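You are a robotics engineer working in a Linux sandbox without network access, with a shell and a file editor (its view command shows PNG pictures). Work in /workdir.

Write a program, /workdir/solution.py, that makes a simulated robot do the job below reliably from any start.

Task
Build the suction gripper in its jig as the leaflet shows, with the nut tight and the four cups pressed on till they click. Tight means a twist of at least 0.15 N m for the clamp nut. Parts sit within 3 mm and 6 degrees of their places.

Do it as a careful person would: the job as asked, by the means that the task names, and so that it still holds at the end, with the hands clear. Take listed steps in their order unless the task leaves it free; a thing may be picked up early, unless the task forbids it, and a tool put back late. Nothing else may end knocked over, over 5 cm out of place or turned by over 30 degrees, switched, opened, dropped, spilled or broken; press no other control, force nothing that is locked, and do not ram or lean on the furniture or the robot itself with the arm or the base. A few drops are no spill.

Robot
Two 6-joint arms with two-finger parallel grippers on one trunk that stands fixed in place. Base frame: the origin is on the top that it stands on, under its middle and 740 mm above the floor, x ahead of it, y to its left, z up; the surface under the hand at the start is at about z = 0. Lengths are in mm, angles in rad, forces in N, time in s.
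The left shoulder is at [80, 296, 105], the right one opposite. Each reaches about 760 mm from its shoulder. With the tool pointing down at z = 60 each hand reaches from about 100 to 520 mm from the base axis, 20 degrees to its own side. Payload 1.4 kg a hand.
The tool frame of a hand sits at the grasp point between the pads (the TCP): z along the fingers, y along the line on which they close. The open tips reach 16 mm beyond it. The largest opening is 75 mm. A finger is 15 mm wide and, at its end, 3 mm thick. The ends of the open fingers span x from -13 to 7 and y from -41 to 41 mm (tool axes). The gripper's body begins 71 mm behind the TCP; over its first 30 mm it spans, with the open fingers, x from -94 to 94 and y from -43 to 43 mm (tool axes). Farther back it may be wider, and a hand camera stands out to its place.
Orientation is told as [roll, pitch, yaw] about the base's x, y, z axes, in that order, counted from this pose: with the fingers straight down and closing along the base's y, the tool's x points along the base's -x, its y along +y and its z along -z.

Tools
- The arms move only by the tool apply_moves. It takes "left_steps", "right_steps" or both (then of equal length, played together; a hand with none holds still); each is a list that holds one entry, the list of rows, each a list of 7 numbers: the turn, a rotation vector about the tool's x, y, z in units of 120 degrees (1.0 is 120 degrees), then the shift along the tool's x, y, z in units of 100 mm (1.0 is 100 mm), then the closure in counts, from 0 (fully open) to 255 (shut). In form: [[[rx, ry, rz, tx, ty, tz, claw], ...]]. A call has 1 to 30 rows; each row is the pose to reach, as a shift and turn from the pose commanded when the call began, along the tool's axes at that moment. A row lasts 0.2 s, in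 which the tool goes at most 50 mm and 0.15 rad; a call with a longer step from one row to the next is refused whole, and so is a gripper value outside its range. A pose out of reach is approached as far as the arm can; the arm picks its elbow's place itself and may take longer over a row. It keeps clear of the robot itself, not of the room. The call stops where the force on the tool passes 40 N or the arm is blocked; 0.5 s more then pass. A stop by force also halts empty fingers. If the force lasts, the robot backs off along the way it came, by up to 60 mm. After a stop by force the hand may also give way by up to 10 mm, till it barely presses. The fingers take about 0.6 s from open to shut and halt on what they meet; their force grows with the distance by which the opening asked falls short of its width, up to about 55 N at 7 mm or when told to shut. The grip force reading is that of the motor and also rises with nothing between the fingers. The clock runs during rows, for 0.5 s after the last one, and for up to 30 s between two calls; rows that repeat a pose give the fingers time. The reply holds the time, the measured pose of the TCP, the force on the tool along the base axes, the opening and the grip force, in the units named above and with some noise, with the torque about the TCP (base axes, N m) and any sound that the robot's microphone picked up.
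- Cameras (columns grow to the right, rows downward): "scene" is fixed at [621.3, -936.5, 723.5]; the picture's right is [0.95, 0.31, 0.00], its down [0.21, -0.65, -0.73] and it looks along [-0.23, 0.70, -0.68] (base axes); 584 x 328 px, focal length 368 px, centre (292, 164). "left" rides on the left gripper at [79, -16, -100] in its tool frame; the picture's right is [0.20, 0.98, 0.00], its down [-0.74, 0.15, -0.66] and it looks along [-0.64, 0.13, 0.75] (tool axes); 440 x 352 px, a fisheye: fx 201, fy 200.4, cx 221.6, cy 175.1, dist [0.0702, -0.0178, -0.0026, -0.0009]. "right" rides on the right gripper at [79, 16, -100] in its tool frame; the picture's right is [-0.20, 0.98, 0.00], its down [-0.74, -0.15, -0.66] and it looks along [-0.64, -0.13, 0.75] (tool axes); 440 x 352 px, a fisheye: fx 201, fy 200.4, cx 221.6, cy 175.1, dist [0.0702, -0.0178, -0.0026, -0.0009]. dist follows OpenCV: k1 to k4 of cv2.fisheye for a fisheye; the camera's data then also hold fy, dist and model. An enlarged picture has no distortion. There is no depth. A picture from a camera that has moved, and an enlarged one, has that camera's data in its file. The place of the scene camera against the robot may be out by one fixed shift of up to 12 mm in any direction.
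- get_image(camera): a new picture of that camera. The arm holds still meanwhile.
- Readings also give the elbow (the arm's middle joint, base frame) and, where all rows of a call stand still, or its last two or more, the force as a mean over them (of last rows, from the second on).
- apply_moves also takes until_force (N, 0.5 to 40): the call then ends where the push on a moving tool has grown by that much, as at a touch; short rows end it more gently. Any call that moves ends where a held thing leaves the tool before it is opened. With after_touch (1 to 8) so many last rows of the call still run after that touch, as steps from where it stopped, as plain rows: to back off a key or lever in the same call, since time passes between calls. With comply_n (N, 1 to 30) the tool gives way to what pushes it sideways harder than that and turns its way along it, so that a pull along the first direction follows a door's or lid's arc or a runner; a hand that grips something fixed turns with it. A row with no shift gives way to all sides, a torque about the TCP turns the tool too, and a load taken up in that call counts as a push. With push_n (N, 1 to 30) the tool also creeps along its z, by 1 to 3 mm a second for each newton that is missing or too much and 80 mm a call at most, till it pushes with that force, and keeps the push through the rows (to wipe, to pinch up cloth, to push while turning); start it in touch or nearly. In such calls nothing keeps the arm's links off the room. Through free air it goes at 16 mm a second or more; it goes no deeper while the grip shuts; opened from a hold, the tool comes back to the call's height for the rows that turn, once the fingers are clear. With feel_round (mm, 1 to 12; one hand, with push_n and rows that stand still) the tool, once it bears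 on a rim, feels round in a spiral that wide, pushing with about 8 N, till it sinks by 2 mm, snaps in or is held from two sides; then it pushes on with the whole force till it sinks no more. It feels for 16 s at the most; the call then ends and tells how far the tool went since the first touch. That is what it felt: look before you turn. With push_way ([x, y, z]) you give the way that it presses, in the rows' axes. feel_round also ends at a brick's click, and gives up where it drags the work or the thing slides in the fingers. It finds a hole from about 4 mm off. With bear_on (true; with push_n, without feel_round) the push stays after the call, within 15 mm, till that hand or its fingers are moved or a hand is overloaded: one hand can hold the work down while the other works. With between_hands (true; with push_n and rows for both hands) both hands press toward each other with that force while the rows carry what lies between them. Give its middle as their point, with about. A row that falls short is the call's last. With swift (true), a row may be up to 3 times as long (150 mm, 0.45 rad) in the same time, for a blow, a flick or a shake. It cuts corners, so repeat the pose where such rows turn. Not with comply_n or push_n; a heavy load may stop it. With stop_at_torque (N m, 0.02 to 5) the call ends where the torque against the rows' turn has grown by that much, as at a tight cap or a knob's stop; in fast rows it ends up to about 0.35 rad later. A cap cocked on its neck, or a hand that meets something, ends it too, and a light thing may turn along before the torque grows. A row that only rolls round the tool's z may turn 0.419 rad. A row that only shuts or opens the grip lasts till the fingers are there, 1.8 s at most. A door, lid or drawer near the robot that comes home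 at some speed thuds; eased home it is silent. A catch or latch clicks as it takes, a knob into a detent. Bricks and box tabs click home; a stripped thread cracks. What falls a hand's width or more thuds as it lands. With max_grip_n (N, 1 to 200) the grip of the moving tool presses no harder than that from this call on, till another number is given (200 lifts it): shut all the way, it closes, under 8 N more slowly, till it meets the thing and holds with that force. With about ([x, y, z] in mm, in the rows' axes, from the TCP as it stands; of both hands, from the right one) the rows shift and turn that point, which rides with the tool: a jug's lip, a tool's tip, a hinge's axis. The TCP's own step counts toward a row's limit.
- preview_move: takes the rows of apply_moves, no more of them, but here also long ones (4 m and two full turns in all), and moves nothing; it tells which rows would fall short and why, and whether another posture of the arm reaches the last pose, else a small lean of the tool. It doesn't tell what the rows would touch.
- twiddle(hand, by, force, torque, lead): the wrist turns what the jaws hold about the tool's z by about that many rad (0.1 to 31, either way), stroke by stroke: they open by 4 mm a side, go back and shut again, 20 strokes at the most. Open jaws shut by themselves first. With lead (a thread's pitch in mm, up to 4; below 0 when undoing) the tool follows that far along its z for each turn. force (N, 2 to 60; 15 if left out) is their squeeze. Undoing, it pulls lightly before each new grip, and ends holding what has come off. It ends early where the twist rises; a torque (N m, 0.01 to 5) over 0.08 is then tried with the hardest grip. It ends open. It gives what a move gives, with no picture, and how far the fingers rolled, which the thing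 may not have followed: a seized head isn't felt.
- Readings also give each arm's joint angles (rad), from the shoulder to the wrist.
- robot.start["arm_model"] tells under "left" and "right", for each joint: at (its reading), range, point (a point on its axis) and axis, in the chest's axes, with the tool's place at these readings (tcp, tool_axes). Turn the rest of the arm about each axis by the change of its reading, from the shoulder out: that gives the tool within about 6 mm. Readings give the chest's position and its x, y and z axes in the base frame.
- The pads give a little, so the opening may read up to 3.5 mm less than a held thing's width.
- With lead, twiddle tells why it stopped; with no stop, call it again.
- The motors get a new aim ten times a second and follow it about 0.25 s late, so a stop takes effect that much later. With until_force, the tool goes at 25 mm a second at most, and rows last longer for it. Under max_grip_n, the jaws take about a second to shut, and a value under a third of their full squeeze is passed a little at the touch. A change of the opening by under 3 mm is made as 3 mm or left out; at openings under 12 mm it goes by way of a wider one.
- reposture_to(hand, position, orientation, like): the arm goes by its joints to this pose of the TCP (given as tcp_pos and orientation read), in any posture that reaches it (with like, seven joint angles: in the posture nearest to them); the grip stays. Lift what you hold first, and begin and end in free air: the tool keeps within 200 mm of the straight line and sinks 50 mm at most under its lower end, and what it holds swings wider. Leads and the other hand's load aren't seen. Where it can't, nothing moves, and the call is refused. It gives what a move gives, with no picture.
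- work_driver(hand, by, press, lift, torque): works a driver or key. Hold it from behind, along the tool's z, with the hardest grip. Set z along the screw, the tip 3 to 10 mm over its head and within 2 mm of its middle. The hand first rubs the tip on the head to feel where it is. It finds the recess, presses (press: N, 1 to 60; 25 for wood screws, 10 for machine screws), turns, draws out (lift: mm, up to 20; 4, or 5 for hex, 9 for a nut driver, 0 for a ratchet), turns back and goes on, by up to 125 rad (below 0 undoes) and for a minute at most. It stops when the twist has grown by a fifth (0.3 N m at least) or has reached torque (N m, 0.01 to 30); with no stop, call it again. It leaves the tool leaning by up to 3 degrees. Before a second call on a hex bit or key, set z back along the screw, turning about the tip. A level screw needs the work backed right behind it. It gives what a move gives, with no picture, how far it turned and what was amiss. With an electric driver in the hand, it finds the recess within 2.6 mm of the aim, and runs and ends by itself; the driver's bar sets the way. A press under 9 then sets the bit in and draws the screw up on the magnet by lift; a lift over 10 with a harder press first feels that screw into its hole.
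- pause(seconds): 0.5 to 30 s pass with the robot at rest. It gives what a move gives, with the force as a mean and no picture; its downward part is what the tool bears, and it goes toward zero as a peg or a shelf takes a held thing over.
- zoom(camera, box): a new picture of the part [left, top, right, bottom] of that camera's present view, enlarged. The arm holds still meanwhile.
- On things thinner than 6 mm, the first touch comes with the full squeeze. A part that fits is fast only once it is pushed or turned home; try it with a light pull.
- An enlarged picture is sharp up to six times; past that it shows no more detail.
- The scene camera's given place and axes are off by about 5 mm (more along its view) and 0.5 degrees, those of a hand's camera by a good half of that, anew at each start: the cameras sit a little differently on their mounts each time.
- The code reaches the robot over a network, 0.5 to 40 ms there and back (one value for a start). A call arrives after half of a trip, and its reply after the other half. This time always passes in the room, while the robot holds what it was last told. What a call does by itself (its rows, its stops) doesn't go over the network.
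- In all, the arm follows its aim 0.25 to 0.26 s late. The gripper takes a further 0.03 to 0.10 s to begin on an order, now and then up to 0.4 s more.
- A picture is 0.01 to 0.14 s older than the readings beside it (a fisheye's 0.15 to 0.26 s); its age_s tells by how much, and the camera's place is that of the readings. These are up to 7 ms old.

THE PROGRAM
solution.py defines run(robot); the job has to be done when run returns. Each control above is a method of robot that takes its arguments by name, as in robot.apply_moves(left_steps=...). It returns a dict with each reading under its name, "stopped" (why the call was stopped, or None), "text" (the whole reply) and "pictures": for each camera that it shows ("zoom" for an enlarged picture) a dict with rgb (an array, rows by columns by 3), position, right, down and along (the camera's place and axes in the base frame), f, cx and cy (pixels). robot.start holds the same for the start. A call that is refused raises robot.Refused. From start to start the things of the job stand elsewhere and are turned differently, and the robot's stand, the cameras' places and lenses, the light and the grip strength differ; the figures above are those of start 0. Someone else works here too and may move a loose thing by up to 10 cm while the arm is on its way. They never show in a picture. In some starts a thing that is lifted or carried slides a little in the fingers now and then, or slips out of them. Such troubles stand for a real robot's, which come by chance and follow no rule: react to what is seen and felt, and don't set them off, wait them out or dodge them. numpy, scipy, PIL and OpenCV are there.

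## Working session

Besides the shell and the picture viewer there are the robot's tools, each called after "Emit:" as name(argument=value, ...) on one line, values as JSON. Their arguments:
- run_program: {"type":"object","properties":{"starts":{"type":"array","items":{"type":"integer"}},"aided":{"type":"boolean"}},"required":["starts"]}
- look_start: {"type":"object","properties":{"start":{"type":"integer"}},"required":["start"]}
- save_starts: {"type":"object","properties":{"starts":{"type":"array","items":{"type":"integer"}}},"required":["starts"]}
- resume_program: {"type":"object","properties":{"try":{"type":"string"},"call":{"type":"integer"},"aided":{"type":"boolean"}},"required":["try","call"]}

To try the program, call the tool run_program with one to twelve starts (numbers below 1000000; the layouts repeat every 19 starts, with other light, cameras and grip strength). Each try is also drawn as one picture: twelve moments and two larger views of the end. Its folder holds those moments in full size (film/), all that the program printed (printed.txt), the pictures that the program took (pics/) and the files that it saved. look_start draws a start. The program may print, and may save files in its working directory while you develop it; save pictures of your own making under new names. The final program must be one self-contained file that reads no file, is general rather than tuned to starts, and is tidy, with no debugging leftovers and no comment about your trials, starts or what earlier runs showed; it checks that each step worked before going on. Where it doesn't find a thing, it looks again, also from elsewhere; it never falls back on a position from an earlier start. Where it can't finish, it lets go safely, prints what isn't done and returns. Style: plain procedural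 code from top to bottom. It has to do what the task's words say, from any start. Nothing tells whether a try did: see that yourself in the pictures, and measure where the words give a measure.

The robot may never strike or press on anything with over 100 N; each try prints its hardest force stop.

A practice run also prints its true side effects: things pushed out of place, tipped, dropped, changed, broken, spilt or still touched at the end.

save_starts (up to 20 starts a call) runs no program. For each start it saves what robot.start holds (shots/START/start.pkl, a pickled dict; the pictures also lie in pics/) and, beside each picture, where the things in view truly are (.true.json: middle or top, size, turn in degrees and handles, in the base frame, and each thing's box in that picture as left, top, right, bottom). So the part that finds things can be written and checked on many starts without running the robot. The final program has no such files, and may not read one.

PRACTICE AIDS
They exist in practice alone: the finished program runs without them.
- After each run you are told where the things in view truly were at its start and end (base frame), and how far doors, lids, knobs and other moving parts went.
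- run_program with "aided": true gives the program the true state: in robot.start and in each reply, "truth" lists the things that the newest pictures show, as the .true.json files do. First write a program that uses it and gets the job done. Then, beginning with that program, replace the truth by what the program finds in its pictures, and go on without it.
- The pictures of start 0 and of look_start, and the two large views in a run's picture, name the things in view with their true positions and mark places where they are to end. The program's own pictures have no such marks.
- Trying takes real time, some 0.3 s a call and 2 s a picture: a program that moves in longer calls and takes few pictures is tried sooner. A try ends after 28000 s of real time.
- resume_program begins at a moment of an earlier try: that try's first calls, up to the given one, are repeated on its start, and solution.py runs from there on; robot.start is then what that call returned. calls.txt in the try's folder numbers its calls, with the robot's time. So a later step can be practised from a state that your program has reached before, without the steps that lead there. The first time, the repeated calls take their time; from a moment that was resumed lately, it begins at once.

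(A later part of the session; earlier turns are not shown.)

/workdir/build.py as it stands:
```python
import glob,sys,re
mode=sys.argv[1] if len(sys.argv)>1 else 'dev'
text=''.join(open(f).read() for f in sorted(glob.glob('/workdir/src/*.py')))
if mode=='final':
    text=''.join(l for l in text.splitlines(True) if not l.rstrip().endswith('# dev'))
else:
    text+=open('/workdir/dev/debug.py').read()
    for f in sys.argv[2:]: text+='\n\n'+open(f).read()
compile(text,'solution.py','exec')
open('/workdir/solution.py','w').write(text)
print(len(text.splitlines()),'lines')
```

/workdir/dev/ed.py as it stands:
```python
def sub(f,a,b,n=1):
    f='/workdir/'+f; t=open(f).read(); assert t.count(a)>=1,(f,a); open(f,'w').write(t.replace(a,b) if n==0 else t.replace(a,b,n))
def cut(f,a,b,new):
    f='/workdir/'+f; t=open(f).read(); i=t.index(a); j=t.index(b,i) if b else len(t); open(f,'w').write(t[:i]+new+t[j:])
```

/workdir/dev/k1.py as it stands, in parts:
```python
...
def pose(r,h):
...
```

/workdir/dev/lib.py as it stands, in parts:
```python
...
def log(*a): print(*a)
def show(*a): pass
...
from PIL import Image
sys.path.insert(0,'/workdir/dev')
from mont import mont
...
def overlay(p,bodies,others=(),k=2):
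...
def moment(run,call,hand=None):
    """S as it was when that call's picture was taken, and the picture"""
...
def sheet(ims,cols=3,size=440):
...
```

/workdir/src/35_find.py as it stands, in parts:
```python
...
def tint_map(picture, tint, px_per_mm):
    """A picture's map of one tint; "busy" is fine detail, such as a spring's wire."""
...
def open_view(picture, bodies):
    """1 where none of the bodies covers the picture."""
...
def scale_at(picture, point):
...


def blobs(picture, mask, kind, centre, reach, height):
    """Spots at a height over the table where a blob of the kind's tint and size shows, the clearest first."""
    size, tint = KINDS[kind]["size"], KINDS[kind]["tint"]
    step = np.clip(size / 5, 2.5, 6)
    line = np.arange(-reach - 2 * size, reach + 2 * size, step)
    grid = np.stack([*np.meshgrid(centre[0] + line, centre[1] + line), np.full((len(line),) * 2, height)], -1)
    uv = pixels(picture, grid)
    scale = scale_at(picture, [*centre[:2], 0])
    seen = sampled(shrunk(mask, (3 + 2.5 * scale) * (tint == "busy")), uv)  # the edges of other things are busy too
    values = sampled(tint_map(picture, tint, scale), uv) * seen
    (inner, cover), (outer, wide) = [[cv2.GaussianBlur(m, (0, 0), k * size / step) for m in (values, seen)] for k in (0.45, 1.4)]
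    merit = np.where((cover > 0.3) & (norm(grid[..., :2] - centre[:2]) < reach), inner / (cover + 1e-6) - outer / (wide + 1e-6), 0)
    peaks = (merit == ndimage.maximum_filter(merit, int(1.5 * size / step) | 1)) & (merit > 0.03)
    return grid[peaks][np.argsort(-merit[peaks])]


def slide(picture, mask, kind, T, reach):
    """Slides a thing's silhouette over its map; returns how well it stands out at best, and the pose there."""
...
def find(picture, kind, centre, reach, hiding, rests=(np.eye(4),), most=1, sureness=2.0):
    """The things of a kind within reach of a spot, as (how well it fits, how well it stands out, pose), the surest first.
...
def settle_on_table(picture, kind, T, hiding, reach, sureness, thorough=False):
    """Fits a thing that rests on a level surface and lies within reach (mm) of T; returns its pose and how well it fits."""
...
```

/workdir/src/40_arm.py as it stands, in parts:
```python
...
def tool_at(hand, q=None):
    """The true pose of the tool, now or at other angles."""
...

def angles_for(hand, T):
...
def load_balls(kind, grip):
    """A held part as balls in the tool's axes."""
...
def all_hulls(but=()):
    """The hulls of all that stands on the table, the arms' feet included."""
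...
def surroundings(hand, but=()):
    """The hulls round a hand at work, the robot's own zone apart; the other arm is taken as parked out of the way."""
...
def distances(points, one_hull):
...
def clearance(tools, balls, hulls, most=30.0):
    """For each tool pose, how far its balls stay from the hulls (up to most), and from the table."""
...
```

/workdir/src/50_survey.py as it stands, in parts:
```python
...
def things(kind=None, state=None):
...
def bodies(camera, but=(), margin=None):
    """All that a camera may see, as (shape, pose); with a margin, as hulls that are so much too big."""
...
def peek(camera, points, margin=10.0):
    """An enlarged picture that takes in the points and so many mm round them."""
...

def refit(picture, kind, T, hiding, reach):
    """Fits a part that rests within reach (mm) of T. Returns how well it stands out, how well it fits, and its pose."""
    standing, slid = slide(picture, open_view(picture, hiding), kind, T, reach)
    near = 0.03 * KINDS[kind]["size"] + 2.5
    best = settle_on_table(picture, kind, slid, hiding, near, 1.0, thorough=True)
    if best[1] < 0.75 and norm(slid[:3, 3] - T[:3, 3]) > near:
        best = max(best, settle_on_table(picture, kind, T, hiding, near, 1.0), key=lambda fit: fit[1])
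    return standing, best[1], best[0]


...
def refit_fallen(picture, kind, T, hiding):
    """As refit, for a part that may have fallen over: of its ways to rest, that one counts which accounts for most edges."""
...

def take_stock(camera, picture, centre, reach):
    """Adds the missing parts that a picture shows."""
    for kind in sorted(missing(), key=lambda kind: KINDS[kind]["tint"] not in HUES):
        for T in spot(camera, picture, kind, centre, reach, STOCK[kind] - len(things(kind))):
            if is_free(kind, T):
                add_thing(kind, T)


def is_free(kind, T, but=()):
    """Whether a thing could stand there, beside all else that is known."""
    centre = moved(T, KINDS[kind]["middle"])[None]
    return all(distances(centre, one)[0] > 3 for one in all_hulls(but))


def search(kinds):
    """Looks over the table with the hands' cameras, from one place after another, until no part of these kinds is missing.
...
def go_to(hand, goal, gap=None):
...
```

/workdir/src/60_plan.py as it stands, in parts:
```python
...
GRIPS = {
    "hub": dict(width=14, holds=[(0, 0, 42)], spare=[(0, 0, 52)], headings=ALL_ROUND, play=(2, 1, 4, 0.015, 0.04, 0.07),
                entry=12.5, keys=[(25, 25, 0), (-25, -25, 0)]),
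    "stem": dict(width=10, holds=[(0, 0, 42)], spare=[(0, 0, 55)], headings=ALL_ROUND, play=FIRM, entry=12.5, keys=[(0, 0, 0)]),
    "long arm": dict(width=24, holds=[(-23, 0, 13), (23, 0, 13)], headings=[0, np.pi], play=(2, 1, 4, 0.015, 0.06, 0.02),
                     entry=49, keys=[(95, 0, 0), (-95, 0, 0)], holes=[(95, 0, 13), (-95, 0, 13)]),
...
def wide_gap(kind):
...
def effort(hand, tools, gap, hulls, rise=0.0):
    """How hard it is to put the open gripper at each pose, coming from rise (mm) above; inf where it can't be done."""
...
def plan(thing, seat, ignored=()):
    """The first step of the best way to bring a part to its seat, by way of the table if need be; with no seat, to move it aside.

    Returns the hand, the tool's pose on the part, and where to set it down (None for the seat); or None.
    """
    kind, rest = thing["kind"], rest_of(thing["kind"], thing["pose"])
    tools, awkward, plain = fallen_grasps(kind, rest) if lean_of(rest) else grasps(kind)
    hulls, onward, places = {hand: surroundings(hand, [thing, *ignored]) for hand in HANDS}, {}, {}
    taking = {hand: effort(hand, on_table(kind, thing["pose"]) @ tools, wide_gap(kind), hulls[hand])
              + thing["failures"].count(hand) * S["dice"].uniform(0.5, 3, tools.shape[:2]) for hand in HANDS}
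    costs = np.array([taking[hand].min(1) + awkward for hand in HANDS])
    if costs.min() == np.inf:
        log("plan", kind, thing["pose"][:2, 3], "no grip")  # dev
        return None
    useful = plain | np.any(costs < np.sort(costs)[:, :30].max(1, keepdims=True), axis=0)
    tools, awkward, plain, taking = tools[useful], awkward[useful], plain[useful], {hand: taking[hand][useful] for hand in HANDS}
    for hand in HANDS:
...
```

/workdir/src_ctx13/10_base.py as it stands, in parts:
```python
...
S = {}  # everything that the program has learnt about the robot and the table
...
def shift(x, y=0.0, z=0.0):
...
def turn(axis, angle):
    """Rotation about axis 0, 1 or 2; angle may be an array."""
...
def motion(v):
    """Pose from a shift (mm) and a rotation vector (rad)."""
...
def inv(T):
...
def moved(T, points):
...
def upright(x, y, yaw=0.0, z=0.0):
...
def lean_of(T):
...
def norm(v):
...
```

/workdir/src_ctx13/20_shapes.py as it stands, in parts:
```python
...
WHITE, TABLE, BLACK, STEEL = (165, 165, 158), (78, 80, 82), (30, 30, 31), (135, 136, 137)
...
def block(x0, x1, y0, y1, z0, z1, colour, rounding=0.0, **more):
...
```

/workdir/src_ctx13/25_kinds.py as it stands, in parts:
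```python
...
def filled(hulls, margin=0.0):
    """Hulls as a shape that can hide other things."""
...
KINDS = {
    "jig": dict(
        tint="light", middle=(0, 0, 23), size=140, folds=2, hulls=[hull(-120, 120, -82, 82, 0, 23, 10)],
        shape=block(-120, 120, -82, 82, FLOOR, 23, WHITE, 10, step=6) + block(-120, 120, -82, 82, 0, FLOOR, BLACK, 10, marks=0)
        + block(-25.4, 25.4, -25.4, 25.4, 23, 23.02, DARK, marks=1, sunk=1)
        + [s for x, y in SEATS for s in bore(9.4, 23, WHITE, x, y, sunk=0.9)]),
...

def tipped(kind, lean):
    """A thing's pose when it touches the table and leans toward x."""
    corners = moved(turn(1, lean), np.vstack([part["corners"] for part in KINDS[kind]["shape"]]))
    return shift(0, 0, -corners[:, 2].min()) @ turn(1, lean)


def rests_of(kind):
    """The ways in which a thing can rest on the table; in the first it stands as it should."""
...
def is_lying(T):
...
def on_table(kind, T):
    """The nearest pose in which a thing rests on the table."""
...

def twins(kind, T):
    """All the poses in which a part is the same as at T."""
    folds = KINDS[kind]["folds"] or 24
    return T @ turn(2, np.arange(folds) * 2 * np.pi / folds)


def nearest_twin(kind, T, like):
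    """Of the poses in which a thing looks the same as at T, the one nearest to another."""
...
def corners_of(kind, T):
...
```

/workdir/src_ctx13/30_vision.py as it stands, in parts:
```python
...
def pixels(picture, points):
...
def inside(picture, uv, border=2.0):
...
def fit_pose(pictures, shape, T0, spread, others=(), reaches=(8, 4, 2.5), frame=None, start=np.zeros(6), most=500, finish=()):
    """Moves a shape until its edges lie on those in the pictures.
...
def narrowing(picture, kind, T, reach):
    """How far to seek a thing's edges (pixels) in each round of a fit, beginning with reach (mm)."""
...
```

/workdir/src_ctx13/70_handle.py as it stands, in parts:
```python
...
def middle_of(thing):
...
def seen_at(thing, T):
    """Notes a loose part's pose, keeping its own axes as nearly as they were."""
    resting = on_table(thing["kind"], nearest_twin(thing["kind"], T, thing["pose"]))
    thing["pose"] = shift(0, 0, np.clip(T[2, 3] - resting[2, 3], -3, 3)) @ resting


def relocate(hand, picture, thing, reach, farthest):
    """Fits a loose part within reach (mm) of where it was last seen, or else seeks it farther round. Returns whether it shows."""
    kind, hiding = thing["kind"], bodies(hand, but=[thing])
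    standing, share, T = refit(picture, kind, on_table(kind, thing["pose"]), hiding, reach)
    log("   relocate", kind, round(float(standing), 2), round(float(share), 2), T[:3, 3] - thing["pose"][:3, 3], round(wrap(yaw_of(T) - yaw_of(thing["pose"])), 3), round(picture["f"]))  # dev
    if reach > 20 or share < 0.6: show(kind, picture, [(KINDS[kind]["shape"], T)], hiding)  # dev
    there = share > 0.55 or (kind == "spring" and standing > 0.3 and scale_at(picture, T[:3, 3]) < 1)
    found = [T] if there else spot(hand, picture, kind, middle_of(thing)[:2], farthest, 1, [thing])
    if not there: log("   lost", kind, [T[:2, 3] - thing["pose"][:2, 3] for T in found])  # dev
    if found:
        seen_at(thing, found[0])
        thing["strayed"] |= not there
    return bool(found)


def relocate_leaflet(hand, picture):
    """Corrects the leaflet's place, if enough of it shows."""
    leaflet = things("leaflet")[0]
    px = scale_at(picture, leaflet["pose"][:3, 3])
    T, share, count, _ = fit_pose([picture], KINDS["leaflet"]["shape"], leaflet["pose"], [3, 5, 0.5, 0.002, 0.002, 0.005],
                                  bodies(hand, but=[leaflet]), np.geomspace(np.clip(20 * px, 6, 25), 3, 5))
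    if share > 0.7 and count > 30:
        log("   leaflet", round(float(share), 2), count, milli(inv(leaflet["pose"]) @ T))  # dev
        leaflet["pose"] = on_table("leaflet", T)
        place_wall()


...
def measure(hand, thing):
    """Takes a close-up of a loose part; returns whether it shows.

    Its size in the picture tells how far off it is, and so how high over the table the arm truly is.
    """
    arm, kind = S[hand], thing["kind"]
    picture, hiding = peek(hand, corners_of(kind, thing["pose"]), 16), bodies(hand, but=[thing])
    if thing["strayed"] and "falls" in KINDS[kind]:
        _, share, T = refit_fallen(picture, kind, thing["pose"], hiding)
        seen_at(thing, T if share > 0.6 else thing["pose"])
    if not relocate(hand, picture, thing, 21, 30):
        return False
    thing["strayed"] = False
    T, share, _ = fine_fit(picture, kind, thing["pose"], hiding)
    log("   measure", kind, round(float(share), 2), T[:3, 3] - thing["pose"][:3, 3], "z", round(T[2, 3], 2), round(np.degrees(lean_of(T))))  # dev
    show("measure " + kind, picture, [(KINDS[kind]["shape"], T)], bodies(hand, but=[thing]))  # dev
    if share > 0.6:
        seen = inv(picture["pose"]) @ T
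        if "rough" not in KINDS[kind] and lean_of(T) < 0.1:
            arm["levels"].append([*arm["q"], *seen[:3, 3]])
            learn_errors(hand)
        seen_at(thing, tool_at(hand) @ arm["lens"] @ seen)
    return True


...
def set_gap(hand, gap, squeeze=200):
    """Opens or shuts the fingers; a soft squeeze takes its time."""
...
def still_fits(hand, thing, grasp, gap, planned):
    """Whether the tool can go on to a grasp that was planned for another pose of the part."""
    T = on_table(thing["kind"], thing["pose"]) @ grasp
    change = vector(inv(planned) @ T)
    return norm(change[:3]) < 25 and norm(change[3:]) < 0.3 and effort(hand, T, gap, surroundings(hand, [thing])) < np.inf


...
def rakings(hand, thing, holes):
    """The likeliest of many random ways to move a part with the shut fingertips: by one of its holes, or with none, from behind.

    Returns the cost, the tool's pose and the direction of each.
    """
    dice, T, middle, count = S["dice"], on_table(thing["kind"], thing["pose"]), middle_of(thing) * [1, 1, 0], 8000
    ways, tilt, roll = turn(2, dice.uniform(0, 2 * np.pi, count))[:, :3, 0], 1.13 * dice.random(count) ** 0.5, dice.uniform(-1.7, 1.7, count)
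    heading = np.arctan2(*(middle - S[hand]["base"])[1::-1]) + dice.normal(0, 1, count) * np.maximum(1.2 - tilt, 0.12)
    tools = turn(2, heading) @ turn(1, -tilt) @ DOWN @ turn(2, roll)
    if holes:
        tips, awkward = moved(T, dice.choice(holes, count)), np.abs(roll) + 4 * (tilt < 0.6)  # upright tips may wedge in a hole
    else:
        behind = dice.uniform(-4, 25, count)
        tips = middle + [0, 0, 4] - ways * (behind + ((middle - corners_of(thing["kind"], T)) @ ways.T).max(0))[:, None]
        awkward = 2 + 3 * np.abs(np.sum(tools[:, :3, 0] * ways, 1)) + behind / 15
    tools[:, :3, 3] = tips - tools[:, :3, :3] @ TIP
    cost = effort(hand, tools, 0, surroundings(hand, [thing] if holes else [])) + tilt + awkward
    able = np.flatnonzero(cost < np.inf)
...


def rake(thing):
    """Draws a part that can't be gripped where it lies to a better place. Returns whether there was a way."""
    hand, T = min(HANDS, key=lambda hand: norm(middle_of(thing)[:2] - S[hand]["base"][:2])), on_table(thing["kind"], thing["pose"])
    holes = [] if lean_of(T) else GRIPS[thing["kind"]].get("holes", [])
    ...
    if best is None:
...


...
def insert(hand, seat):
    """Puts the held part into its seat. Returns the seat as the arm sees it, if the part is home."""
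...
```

View /tmp/m.png

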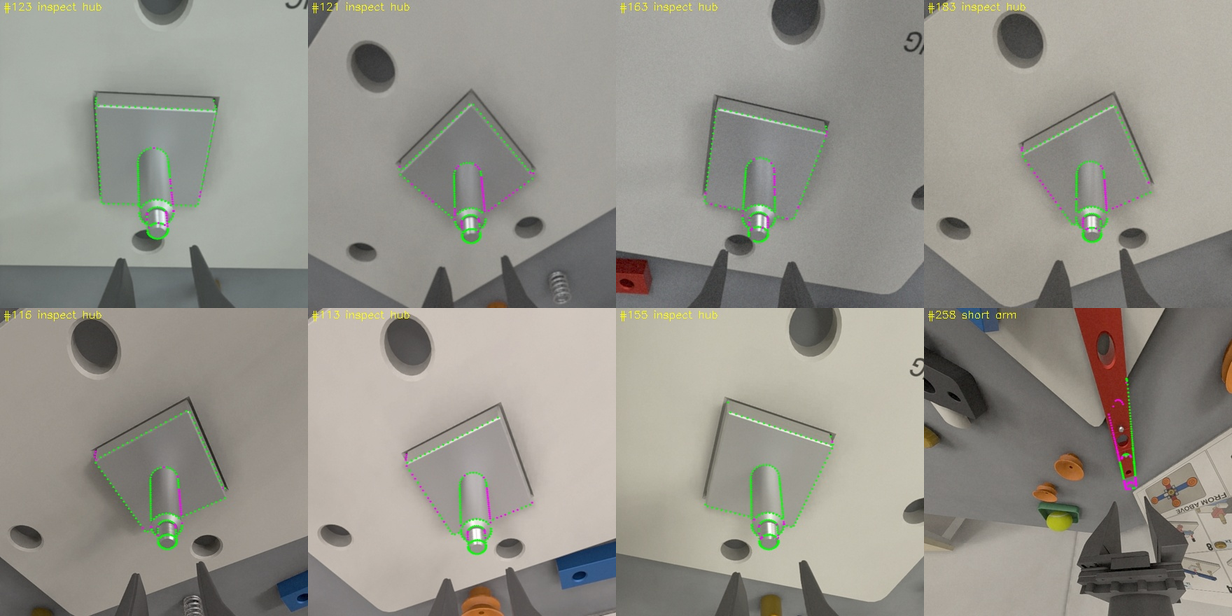

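```bash
cd /workdir && python3 - <<'EOF'
import sys; sys.path.insert(0,'/workdir/dev')
from ed import *
f='src/25_kinds.py'
sub(f,'''def tipped(kind, lean):
    """A thing's pose when it touches the table and leans toward x."""
    corners = moved(turn(1, lean), np.vstack([part["corners"] for part in KINDS[kind]["shape"]]))
    return shift(0, 0, -corners[:, 2].min()) @ turn(1, lean)
''','''def heights(kind, T):
    return np.sort(moved(T, np.vstack([part["corners"] for part in KINDS[kind]["shape"]]))[:, 2])


def tipped(kind, lean):
    """A thing's pose when it touches the table and leans toward x."""
    return shift(0, 0, -heights(kind, turn(1, lean))[0]) @ turn(1, lean)
''')
sub(f,'''def twins(kind, T):''','''def is_perched(kind, T):
    """Whether a part leans on or lies on another thing."""
    return np.abs(heights(kind, T) - heights(kind, on_table(kind, T))).max() > 6


def at_rest(kind, T):
    return T if is_perched(kind, T) else on_table(kind, T)


def twins(kind, T):''')

f='src/50_survey.py'
cut(f,'def refit(picture, kind, T, hiding, reach):','def take_stock(','''def past_jig(picture, kind, hiding):
    """A picture in whose map of a kind's tint the jig's top is as blank as the table, and its mask; parts on the jig show in it."""
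    tint, jig = KINDS[kind]["tint"], S["jig"]["pose"]
    mask = open_view(picture, [body for body in hiding if body[1] is not jig] + [(KINDS["jig"]["shape"][2:], jig)])
    top = mask * (1 - open_view(picture, [(block(-117, 117, -79, 79, 22, 23, WHITE, 10, marks=0), jig)])) > 0
    table = mask * open_view(picture, [(filled(KINDS["jig"]["hulls"], 3), jig)]) > 0
    values = tint_map(picture, tint, 1).copy()
    ground, blank = (np.median(np.append(values[area], 0)) for area in (table, top))
    values[top] = ground + np.minimum(1.5 * np.abs(values[top] - blank), 1)
    return dict(picture, tints={(tint, 0.7): values}), np.float32(top | table)


def refit(picture, kind, T, hiding, reach):
    """Fits a part that rests within reach (mm) of T. Returns how well it stands out, how well it fits, and its pose."""
    view = past_jig(picture, kind, hiding) if is_perched(kind, T) else (picture, open_view(picture, hiding))
    standing, slid = slide(*view, kind, T, reach)
    near = 0.03 * KINDS[kind]["size"] + 2.5
    best = settle_on_table(picture, kind, slid, hiding, near, 1.0, thorough=True)
    if best[1] < 0.75 and norm(slid[:3, 3] - T[:3, 3]) > near:
        best = max(best, settle_on_table(picture, kind, T, hiding, near, 1.0), key=lambda fit: fit[1])
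    return standing, best[1], best[0]


def fine_fit(picture, kind, T, hiding, perched=False):
    """Fits a resting part as exactly as may be. Returns its pose, the share of its edges that were found, and their number."""
    rough, lean = "rough" in KINDS[kind], 0.03 if is_lying(T) or perched else 0.004
    return fit_pose([picture], KINDS[kind]["shape"], on_table(kind, T) if rough and not perched else T,
                    [4, 4, 0.7 if rough else 4, lean, lean, 0.05], hiding, [], shift(moved(T, KINDS[kind]["middle"])),
                    finish=narrowing(picture, kind, T, 1.6 if rough else 1.3))[:3]


def lodged(picture, kind, T, hulls):
    """Moves a part along its line of sight to the lowest place at which it sinks neither into the table nor into the hulls."""
    middle = moved(T, KINDS[kind]["middle"])
    sight = middle - picture["pose"][:3, 3]
    poses = np.array([shift(sight * (z - middle[2]) / sight[2]) for z in range(5, 110, 2)]) @ T
    return poses[np.argmax(np.minimum(*clearance(poses, load_balls(kind, np.eye(4)), hulls, 5.0)) > -1)]


def fit_perched(picture, kind, T, hiding, hulls):
    """Seeks a pose, at any slant, in which a part that shows near T rests on the hulls. Returns as fine_fit."""
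    dice, view, size, middle = S["dice"], past_jig(picture, kind, hiding), KINDS[kind]["size"], KINDS[kind]["middle"]

    def tried(P, swing, reach):
        pivot = shift(moved(P, middle))
        return slide(*view, kind, lodged(picture, kind, pivot @ motion([0, 0, 0, *dice.normal(0, swing, 3)]) @ inv(pivot) @ P, hulls), reach)

    starts = [turn(2, yaw) @ rest for rest in rests_of(kind) for yaw in np.arange(0, 2 * np.pi, 0.05 * len(rests_of(kind)))]
    trials = [tried(T, 0, 10)] + [tried(shift(moved(T, middle) - moved(P, middle)) @ P, 0.2, 0.6 * size + 20) for P in starts]
    for swing, count in ((0.2, 16), (0.1, 12), (0.05, 8)):
        trials = [max([trial] + [tried(trial[1], swing, 0.1 * size + 6) for _ in range(8)], key=lambda trial: trial[0])
                  for trial in sorted(trials, key=lambda trial: -trial[0])[:count]]
    fits = []
    for standing, P in trials:
        P = fit_pose([picture], KINDS[kind]["shape"], P, [5, 5, 4, 0.1, 0.1, 0.1], hiding, narrowing(picture, kind, P, 0.04 * size + 3),
                     shift(moved(P, middle)))[0]
        P, share, count = fine_fit(picture, kind, P, hiding, True)
        room = clearance(P[None], load_balls(kind, np.eye(4)), hulls)[0][0]
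        log("      perch", kind, round(float(standing), 2), round(float(share), 2), count, moved(P, middle), round(np.degrees(lean_of(P))), round(room), round(heights(kind, P)[0]))  # dev
        if abs(room) < 7 and heights(kind, P)[0] > -5 and is_perched(kind, P) and standing > 0.2:
            fits.append((nearest_twin(kind, P, on_table(kind, P)), share, count))
    return max(fits, key=lambda fit: fit[1] * fit[2], default=(T, 0.0, 0))


def refit_strayed(picture, kind, T, hiding, but):
    """Fits a part that may have fallen over or onto something: that pose counts which accounts for most edges.

    Returns how well it fits, and the pose.
    """
    centre = moved(T, KINDS[kind]["middle"])
    rivals = [P for rest in rests_of(kind) for _, _, P in find(picture, kind, centre[:2], 35, hiding, [rest])[:1]]
    fits = [refit(picture, kind, on_table(kind, P), hiding, 10)[1:] for P in [T, *rivals]]
    log("   rests", kind, [(round(float(b), 2), round(np.degrees(lean_of(P)))) for b, P in fits])  # dev
    worths = [share if kind == "spring" else np.prod(fine_fit(picture, kind, P, hiding)[1:]) for share, P in fits]
    share, P = fits[np.argmax(worths)]
    hulls = [one for one in all_hulls(but) if distances(centre, one) < KINDS[kind]["size"] + 70]
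    if hulls and share < 0.85 and kind != "spring":
        perch, better, count = fit_perched(picture, kind, T, hiding, hulls)
        log("   perched?", kind, round(float(share), 2), round(max(worths)), "vs", round(float(better), 2), round(better * count))  # dev
        if better > 0.6 and better * count > 1.15 * max(worths):
            log("PERCHED", kind, moved(perch, KINDS[kind]["middle"]), round(np.degrees(lean_of(perch))))  # dev
            return better, perch
    return share * is_free(kind, P, but), on_table(kind, P)


def spot(camera, picture, kind, centre, reach, most, but=()):
    """The poses of up to most parts of a kind that a picture shows; a close-up settles what is doubtful."""
    rests, wide, poses = rests_of(kind)[:None if S["handled"] else 1], bodies(camera, but, margin=2), []
    found = find(picture, kind, centre, reach, wide, rests, most, sureness=3)
    log("stock", camera, kind, [(round(float(a), 2), round(float(b), 2), *T[:2, 3].round().astype(int).tolist(), round(np.degrees(lean_of(T)))) for a, b, T in found])  # dev
    if kind == "spring":  # its wire is too fine to be sure of from afar
        found = [(0.5, standing, T) for share, standing, T in sorted(found, key=lambda f: -f[0] - f[1]) if share + standing > 0.82]
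    found = [(share, T) for share, _, T in found if share > 0.35 and is_free(kind, T, but)][:most + 2]
    if S["handled"] and kind in GRIPS and kind != "spring":  # it may have dropped onto something
        marks = blobs(*past_jig(picture, kind, wide), kind, np.asarray(centre, float), reach, 30, 0.12)[:2]
        found += [(0.0, shift(mark - KINDS[kind]["middle"])) for mark in marks]
        log("   marks", marks.round().tolist())  # dev
    for share, T in found:
        if len(poses) < most and (share < 0.7 or S["handled"]):
            close_up, hiding = peek(camera, corners_of(kind, T), 25 + 0.5 * KINDS[kind]["size"] * (share == 0)), bodies(camera, but)
            share, T = refit_strayed(close_up, kind, T, hiding, but) if S["handled"] else refit(close_up, kind, on_table(kind, T), hiding, 10)[1:]
            log("   close-up", kind, round(float(share), 2), T[:2, 3], round(np.degrees(lean_of(T))))  # dev
            if S["handled"]: show("close-up " + kind, close_up, [(KINDS[kind]["shape"], T)], hiding)  # dev
        if share > 0.6:
            poses.append(T if S["handled"] else on_table(kind, T))
    return poses[:most]


''')
sub(f,'''    return all(distances(centre, one)[0] > 3 for one in all_hulls(but))''','''    return all(distances(centre, one)[0] > (-3 if is_perched(kind, T) and S["handled"] else 3) for one in all_hulls(but))''')

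f='src/35_find.py'
sub(f,"def blobs(picture, mask, kind, centre, reach, height):","def blobs(picture, mask, kind, centre, reach, height, least=0.03):")
sub(f,"& (merit > 0.03)","& (merit > least)")

f='src/70_handle.py'
sub(f,'''    resting = on_table(thing["kind"], nearest_twin(thing["kind"], T, thing["pose"]))
    thing["pose"] = shift(0, 0, np.clip(T[2, 3] - resting[2, 3], -3, 3)) @ resting
''','''    kind, T = thing["kind"], nearest_twin(thing["kind"], T, thing["pose"])
    resting = on_table(kind, T)
    thing["pose"] = T if is_perched(kind, thing["pose"]) else shift(0, 0, np.clip(T[2, 3] - resting[2, 3], -3, 3)) @ resting
''')
sub(f,'''refit(picture, kind, on_table(kind, thing["pose"]), hiding, reach)''','''refit(picture, kind, at_rest(kind, thing["pose"]), hiding, reach)''')
cut(f,'''    there = share > 0.55 or''','''def relocate_leaflet''','''    if share > 0.55 or (kind == "spring" and standing > 0.3 and scale_at(picture, T[:3, 3]) < 1):
        seen_at(thing, T)
        return True
    for T in spot(hand, picture, kind, middle_of(thing)[:2], farthest, 1, [thing]):
        log("   lost", kind, T[:2, 3] - thing["pose"][:2, 3])  # dev
        thing.update(pose=T if is_lying(T) else nearest_twin(kind, T, thing["pose"]), strayed=True)
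        return True
    return False


''')
sub(f,'''    if thing["strayed"] and "falls" in KINDS[kind]:
        _, share, T = refit_fallen(picture, kind, thing["pose"], hiding)
        seen_at(thing, T if share > 0.6 else thing["pose"])
''','''    if thing["strayed"]:
        share, T = refit_strayed(picture, kind, thing["pose"], hiding, [thing])
        if share > 0.6:
            thing["pose"] = T if is_lying(T) else nearest_twin(kind, T, thing["pose"])
''')
sub(f,'''    thing["strayed"] = False
    T, share, _ = fine_fit(picture, kind, thing["pose"], hiding)
''','''    thing["strayed"], perched = False, is_perched(kind, thing["pose"])
    T, share, _ = fine_fit(picture, kind, thing["pose"], hiding, perched)
''')
sub(f,'''and lean_of(T) < 0.1:''','''and lean_of(T) < 0.1 and not perched:''')
sub(f,'''    T = on_table(thing["kind"], thing["pose"]) @ grasp
    change''','''    T = at_rest(thing["kind"], thing["pose"]) @ grasp
    change''')
sub(f,'''S["dice"], on_table(thing["kind"], thing["pose"]), middle_of''','''S["dice"], at_rest(thing["kind"], thing["pose"]), middle_of''')
sub(f,'''["base"][:2])), on_table(thing["kind"], thing["pose"])''','''["base"][:2])), at_rest(thing["kind"], thing["pose"])''')
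sub('src/60_plan.py','''effort(hand, on_table(kind, thing["pose"]) @ tools''','''effort(hand, at_rest(kind, thing["pose"]) @ tools''')
EOF
grep -n "refit_fallen" src/*; cat > /tmp/a.py <<'EOF'
exec(open('/workdir/dev/lib.py').read())
run='046_start235'; ims=[]
print([l[:90] for l in open(f'/workdir/runs/{run}/log.txt') if re.search('#2[5-7]\d .*(search|close-up|measure|relocate short)',l)][:8])
for c in [int(f[-8:-4]) for f in sorted(glob.glob(f'/workdir/runs/{run}/meta_02[5-7]*.pkl'))][:7]:
    p=moment(run,c); hand=S['working']; S['things']=[t for t in S['things'] if not(t['kind']=='short arm')]
    if c<255 or S[hand]['load']: continue
    T=upright(528,-196,np.radians(100)); t=time.time(); hid=bodies(hand)
    if not inside(p,pixels(p,T[:3,3])): continue
    share,P=refit_strayed(p,'short arm',T,hid,[]); print(c,share,time.time()-t)
    ims.append(overlay(p,[(KINDS['short arm']['shape'],P)],hid))
sheet(ims,3,420)
EOF
python3 /tmp/a.py | grep -v "  perch "
```

```text
[' 456  429 #251 HEARD stopped in row 6 (right hand): the held thing left the tool; the comm', " 462  435 #256 search right [ 480.93 -124.42   15.  ] 91 52 ['short arm']\n", ' 466  438 #258    relocate short arm 0.64 0.49 [17.43  5.2   0.27] -0.066 137\n', ' 468  438 #259    close-up short arm 0.31 [ 551.8  -190.29] 0\n', " 471  442 #261 search right [ 554.46 -236.49   15.  ] 87 66 ['short arm']\n", ' 473  442 #262    close-up short arm 0.57 [ 520.72 -192.97] 0\n', " 478  447 #264 search right [ 558.02 -133.41   15.  ] 76 27 ['short arm']\n", ' 483  452 #266    relocate short arm 0.25 0.45 [ 2.   -1.86  0.2 ] 0.008 138\n']
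   rests short arm [(0.73, 0), (0.75, 0)]
   perched? short arm 0.73 50 vs 1.0 279
PERCHED short arm [ 511.83 -195.82   25.73] 13
256 1.0 7.102452516555786
   rests short arm [(0.49, 0), (0.43, 0)]
   perched? short arm 0.43 49 vs 0.9 188
PERCHED short arm [ 504.32 -196.64   30.85] 12
258 0.8974358974358975 8.440600872039795
   rests short arm [(0.39, 0)]
   perched? short arm 0.39 23 vs 0.74 126
PERCHED short arm [ 532.3  -192.9    23.42] 13
259 0.7444933920704846 7.876708030700684
   rests short arm [(0.56, 0), (0.66, 0)]
   perched? short arm 0.66 71 vs 0.94 242
PERCHED short arm [ 510.92 -195.22   26.18] 11
261 0.9350180505415162 7.3577187061309814
   rests short arm [(0.47, 0), (0.47, 0)]
   perched? short arm 0.47 35 vs 0.83 171
PERCHED short arm [ 510.24 -195.71   27.38] 14
262 0.8333333333333334 6.953518390655518
   rests short arm [(0.76, 0), (0.98, 0)]
264 0.984375 0.4754934310913086
   rests short arm [(0.61, 0), (0.4, 0)]
   perched? short arm 0.61 41 vs 0.79 129
PERCHED short arm [ 506.2  -197.34   30.04] 16
266 0.7884615384615384 6.902205944061279/tmp/a.py:3: SyntaxWarning: invalid escape sequence '\d'
  print([l[:90] for l in open(f'/workdir/runs/{run}/log.txt') if re.search('#2[5-7]\d .*(search|close-up|measure|relocate short)',l)][:8])
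```

```bash
cd /workdir && python3 - <<'EOF'
import sys; sys.path.insert(0,'/workdir/dev')
from ed import *
sub('src/50_survey.py','if hulls and share < 0.85 and kind != "spring":','if hulls and kind != "spring":')
EOF
cat > dev/t_perch.py <<'EOF'
real_fit_in, real_seats = fit_in, seats
def seats():
    return real_seats()[:9]
def fit_in(hand, seat):
    arm = S[hand]; kind = arm["load"]["kind"]; step = len(things(state="built"))
    rng = S.setdefault("rng", np.random.default_rng(int(abs(S["jig"]["pose"][0, 3]) * 1000)))
    order = S.setdefault("drops", [k for k in (0, 2, 4, 5, 6, 7, 8) if rng.random() < 0.6])
    if step not in order:
        return real_fit_in(hand, seat)
    order.remove(step)
    for _ in range(300):
        a = rng.uniform(0, 2 * np.pi); d = np.array([np.cos(a), np.sin(a)]); d = d / np.abs(d / [120, 82]).max() + d * rng.normal(-5, 22)
        xy = moved(S["jig"]["pose"], [*d, 0])
        T = shift(xy[0], xy[1], rng.uniform(130, 170)) @ motion([0, 0, 0, *rng.normal(0, 0.12, 2), 0]) @ turn(2, rng.uniform(0, 6.3)) @ inv(arm["grip"])
        if effort(hand, T, 75, surroundings(hand)) < 4 and go_to(hand, angles_for(hand, T)):
            break
    log("DROP", kind, (tool_at(hand) @ arm["grip"])[:3, 3], d)
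    set_gap(hand, wide_gap(kind)); set_gap(hand, 0)
    return False
EOF
python3 build.py dev dev/t_perch.py
```

```text
2473 lines
```

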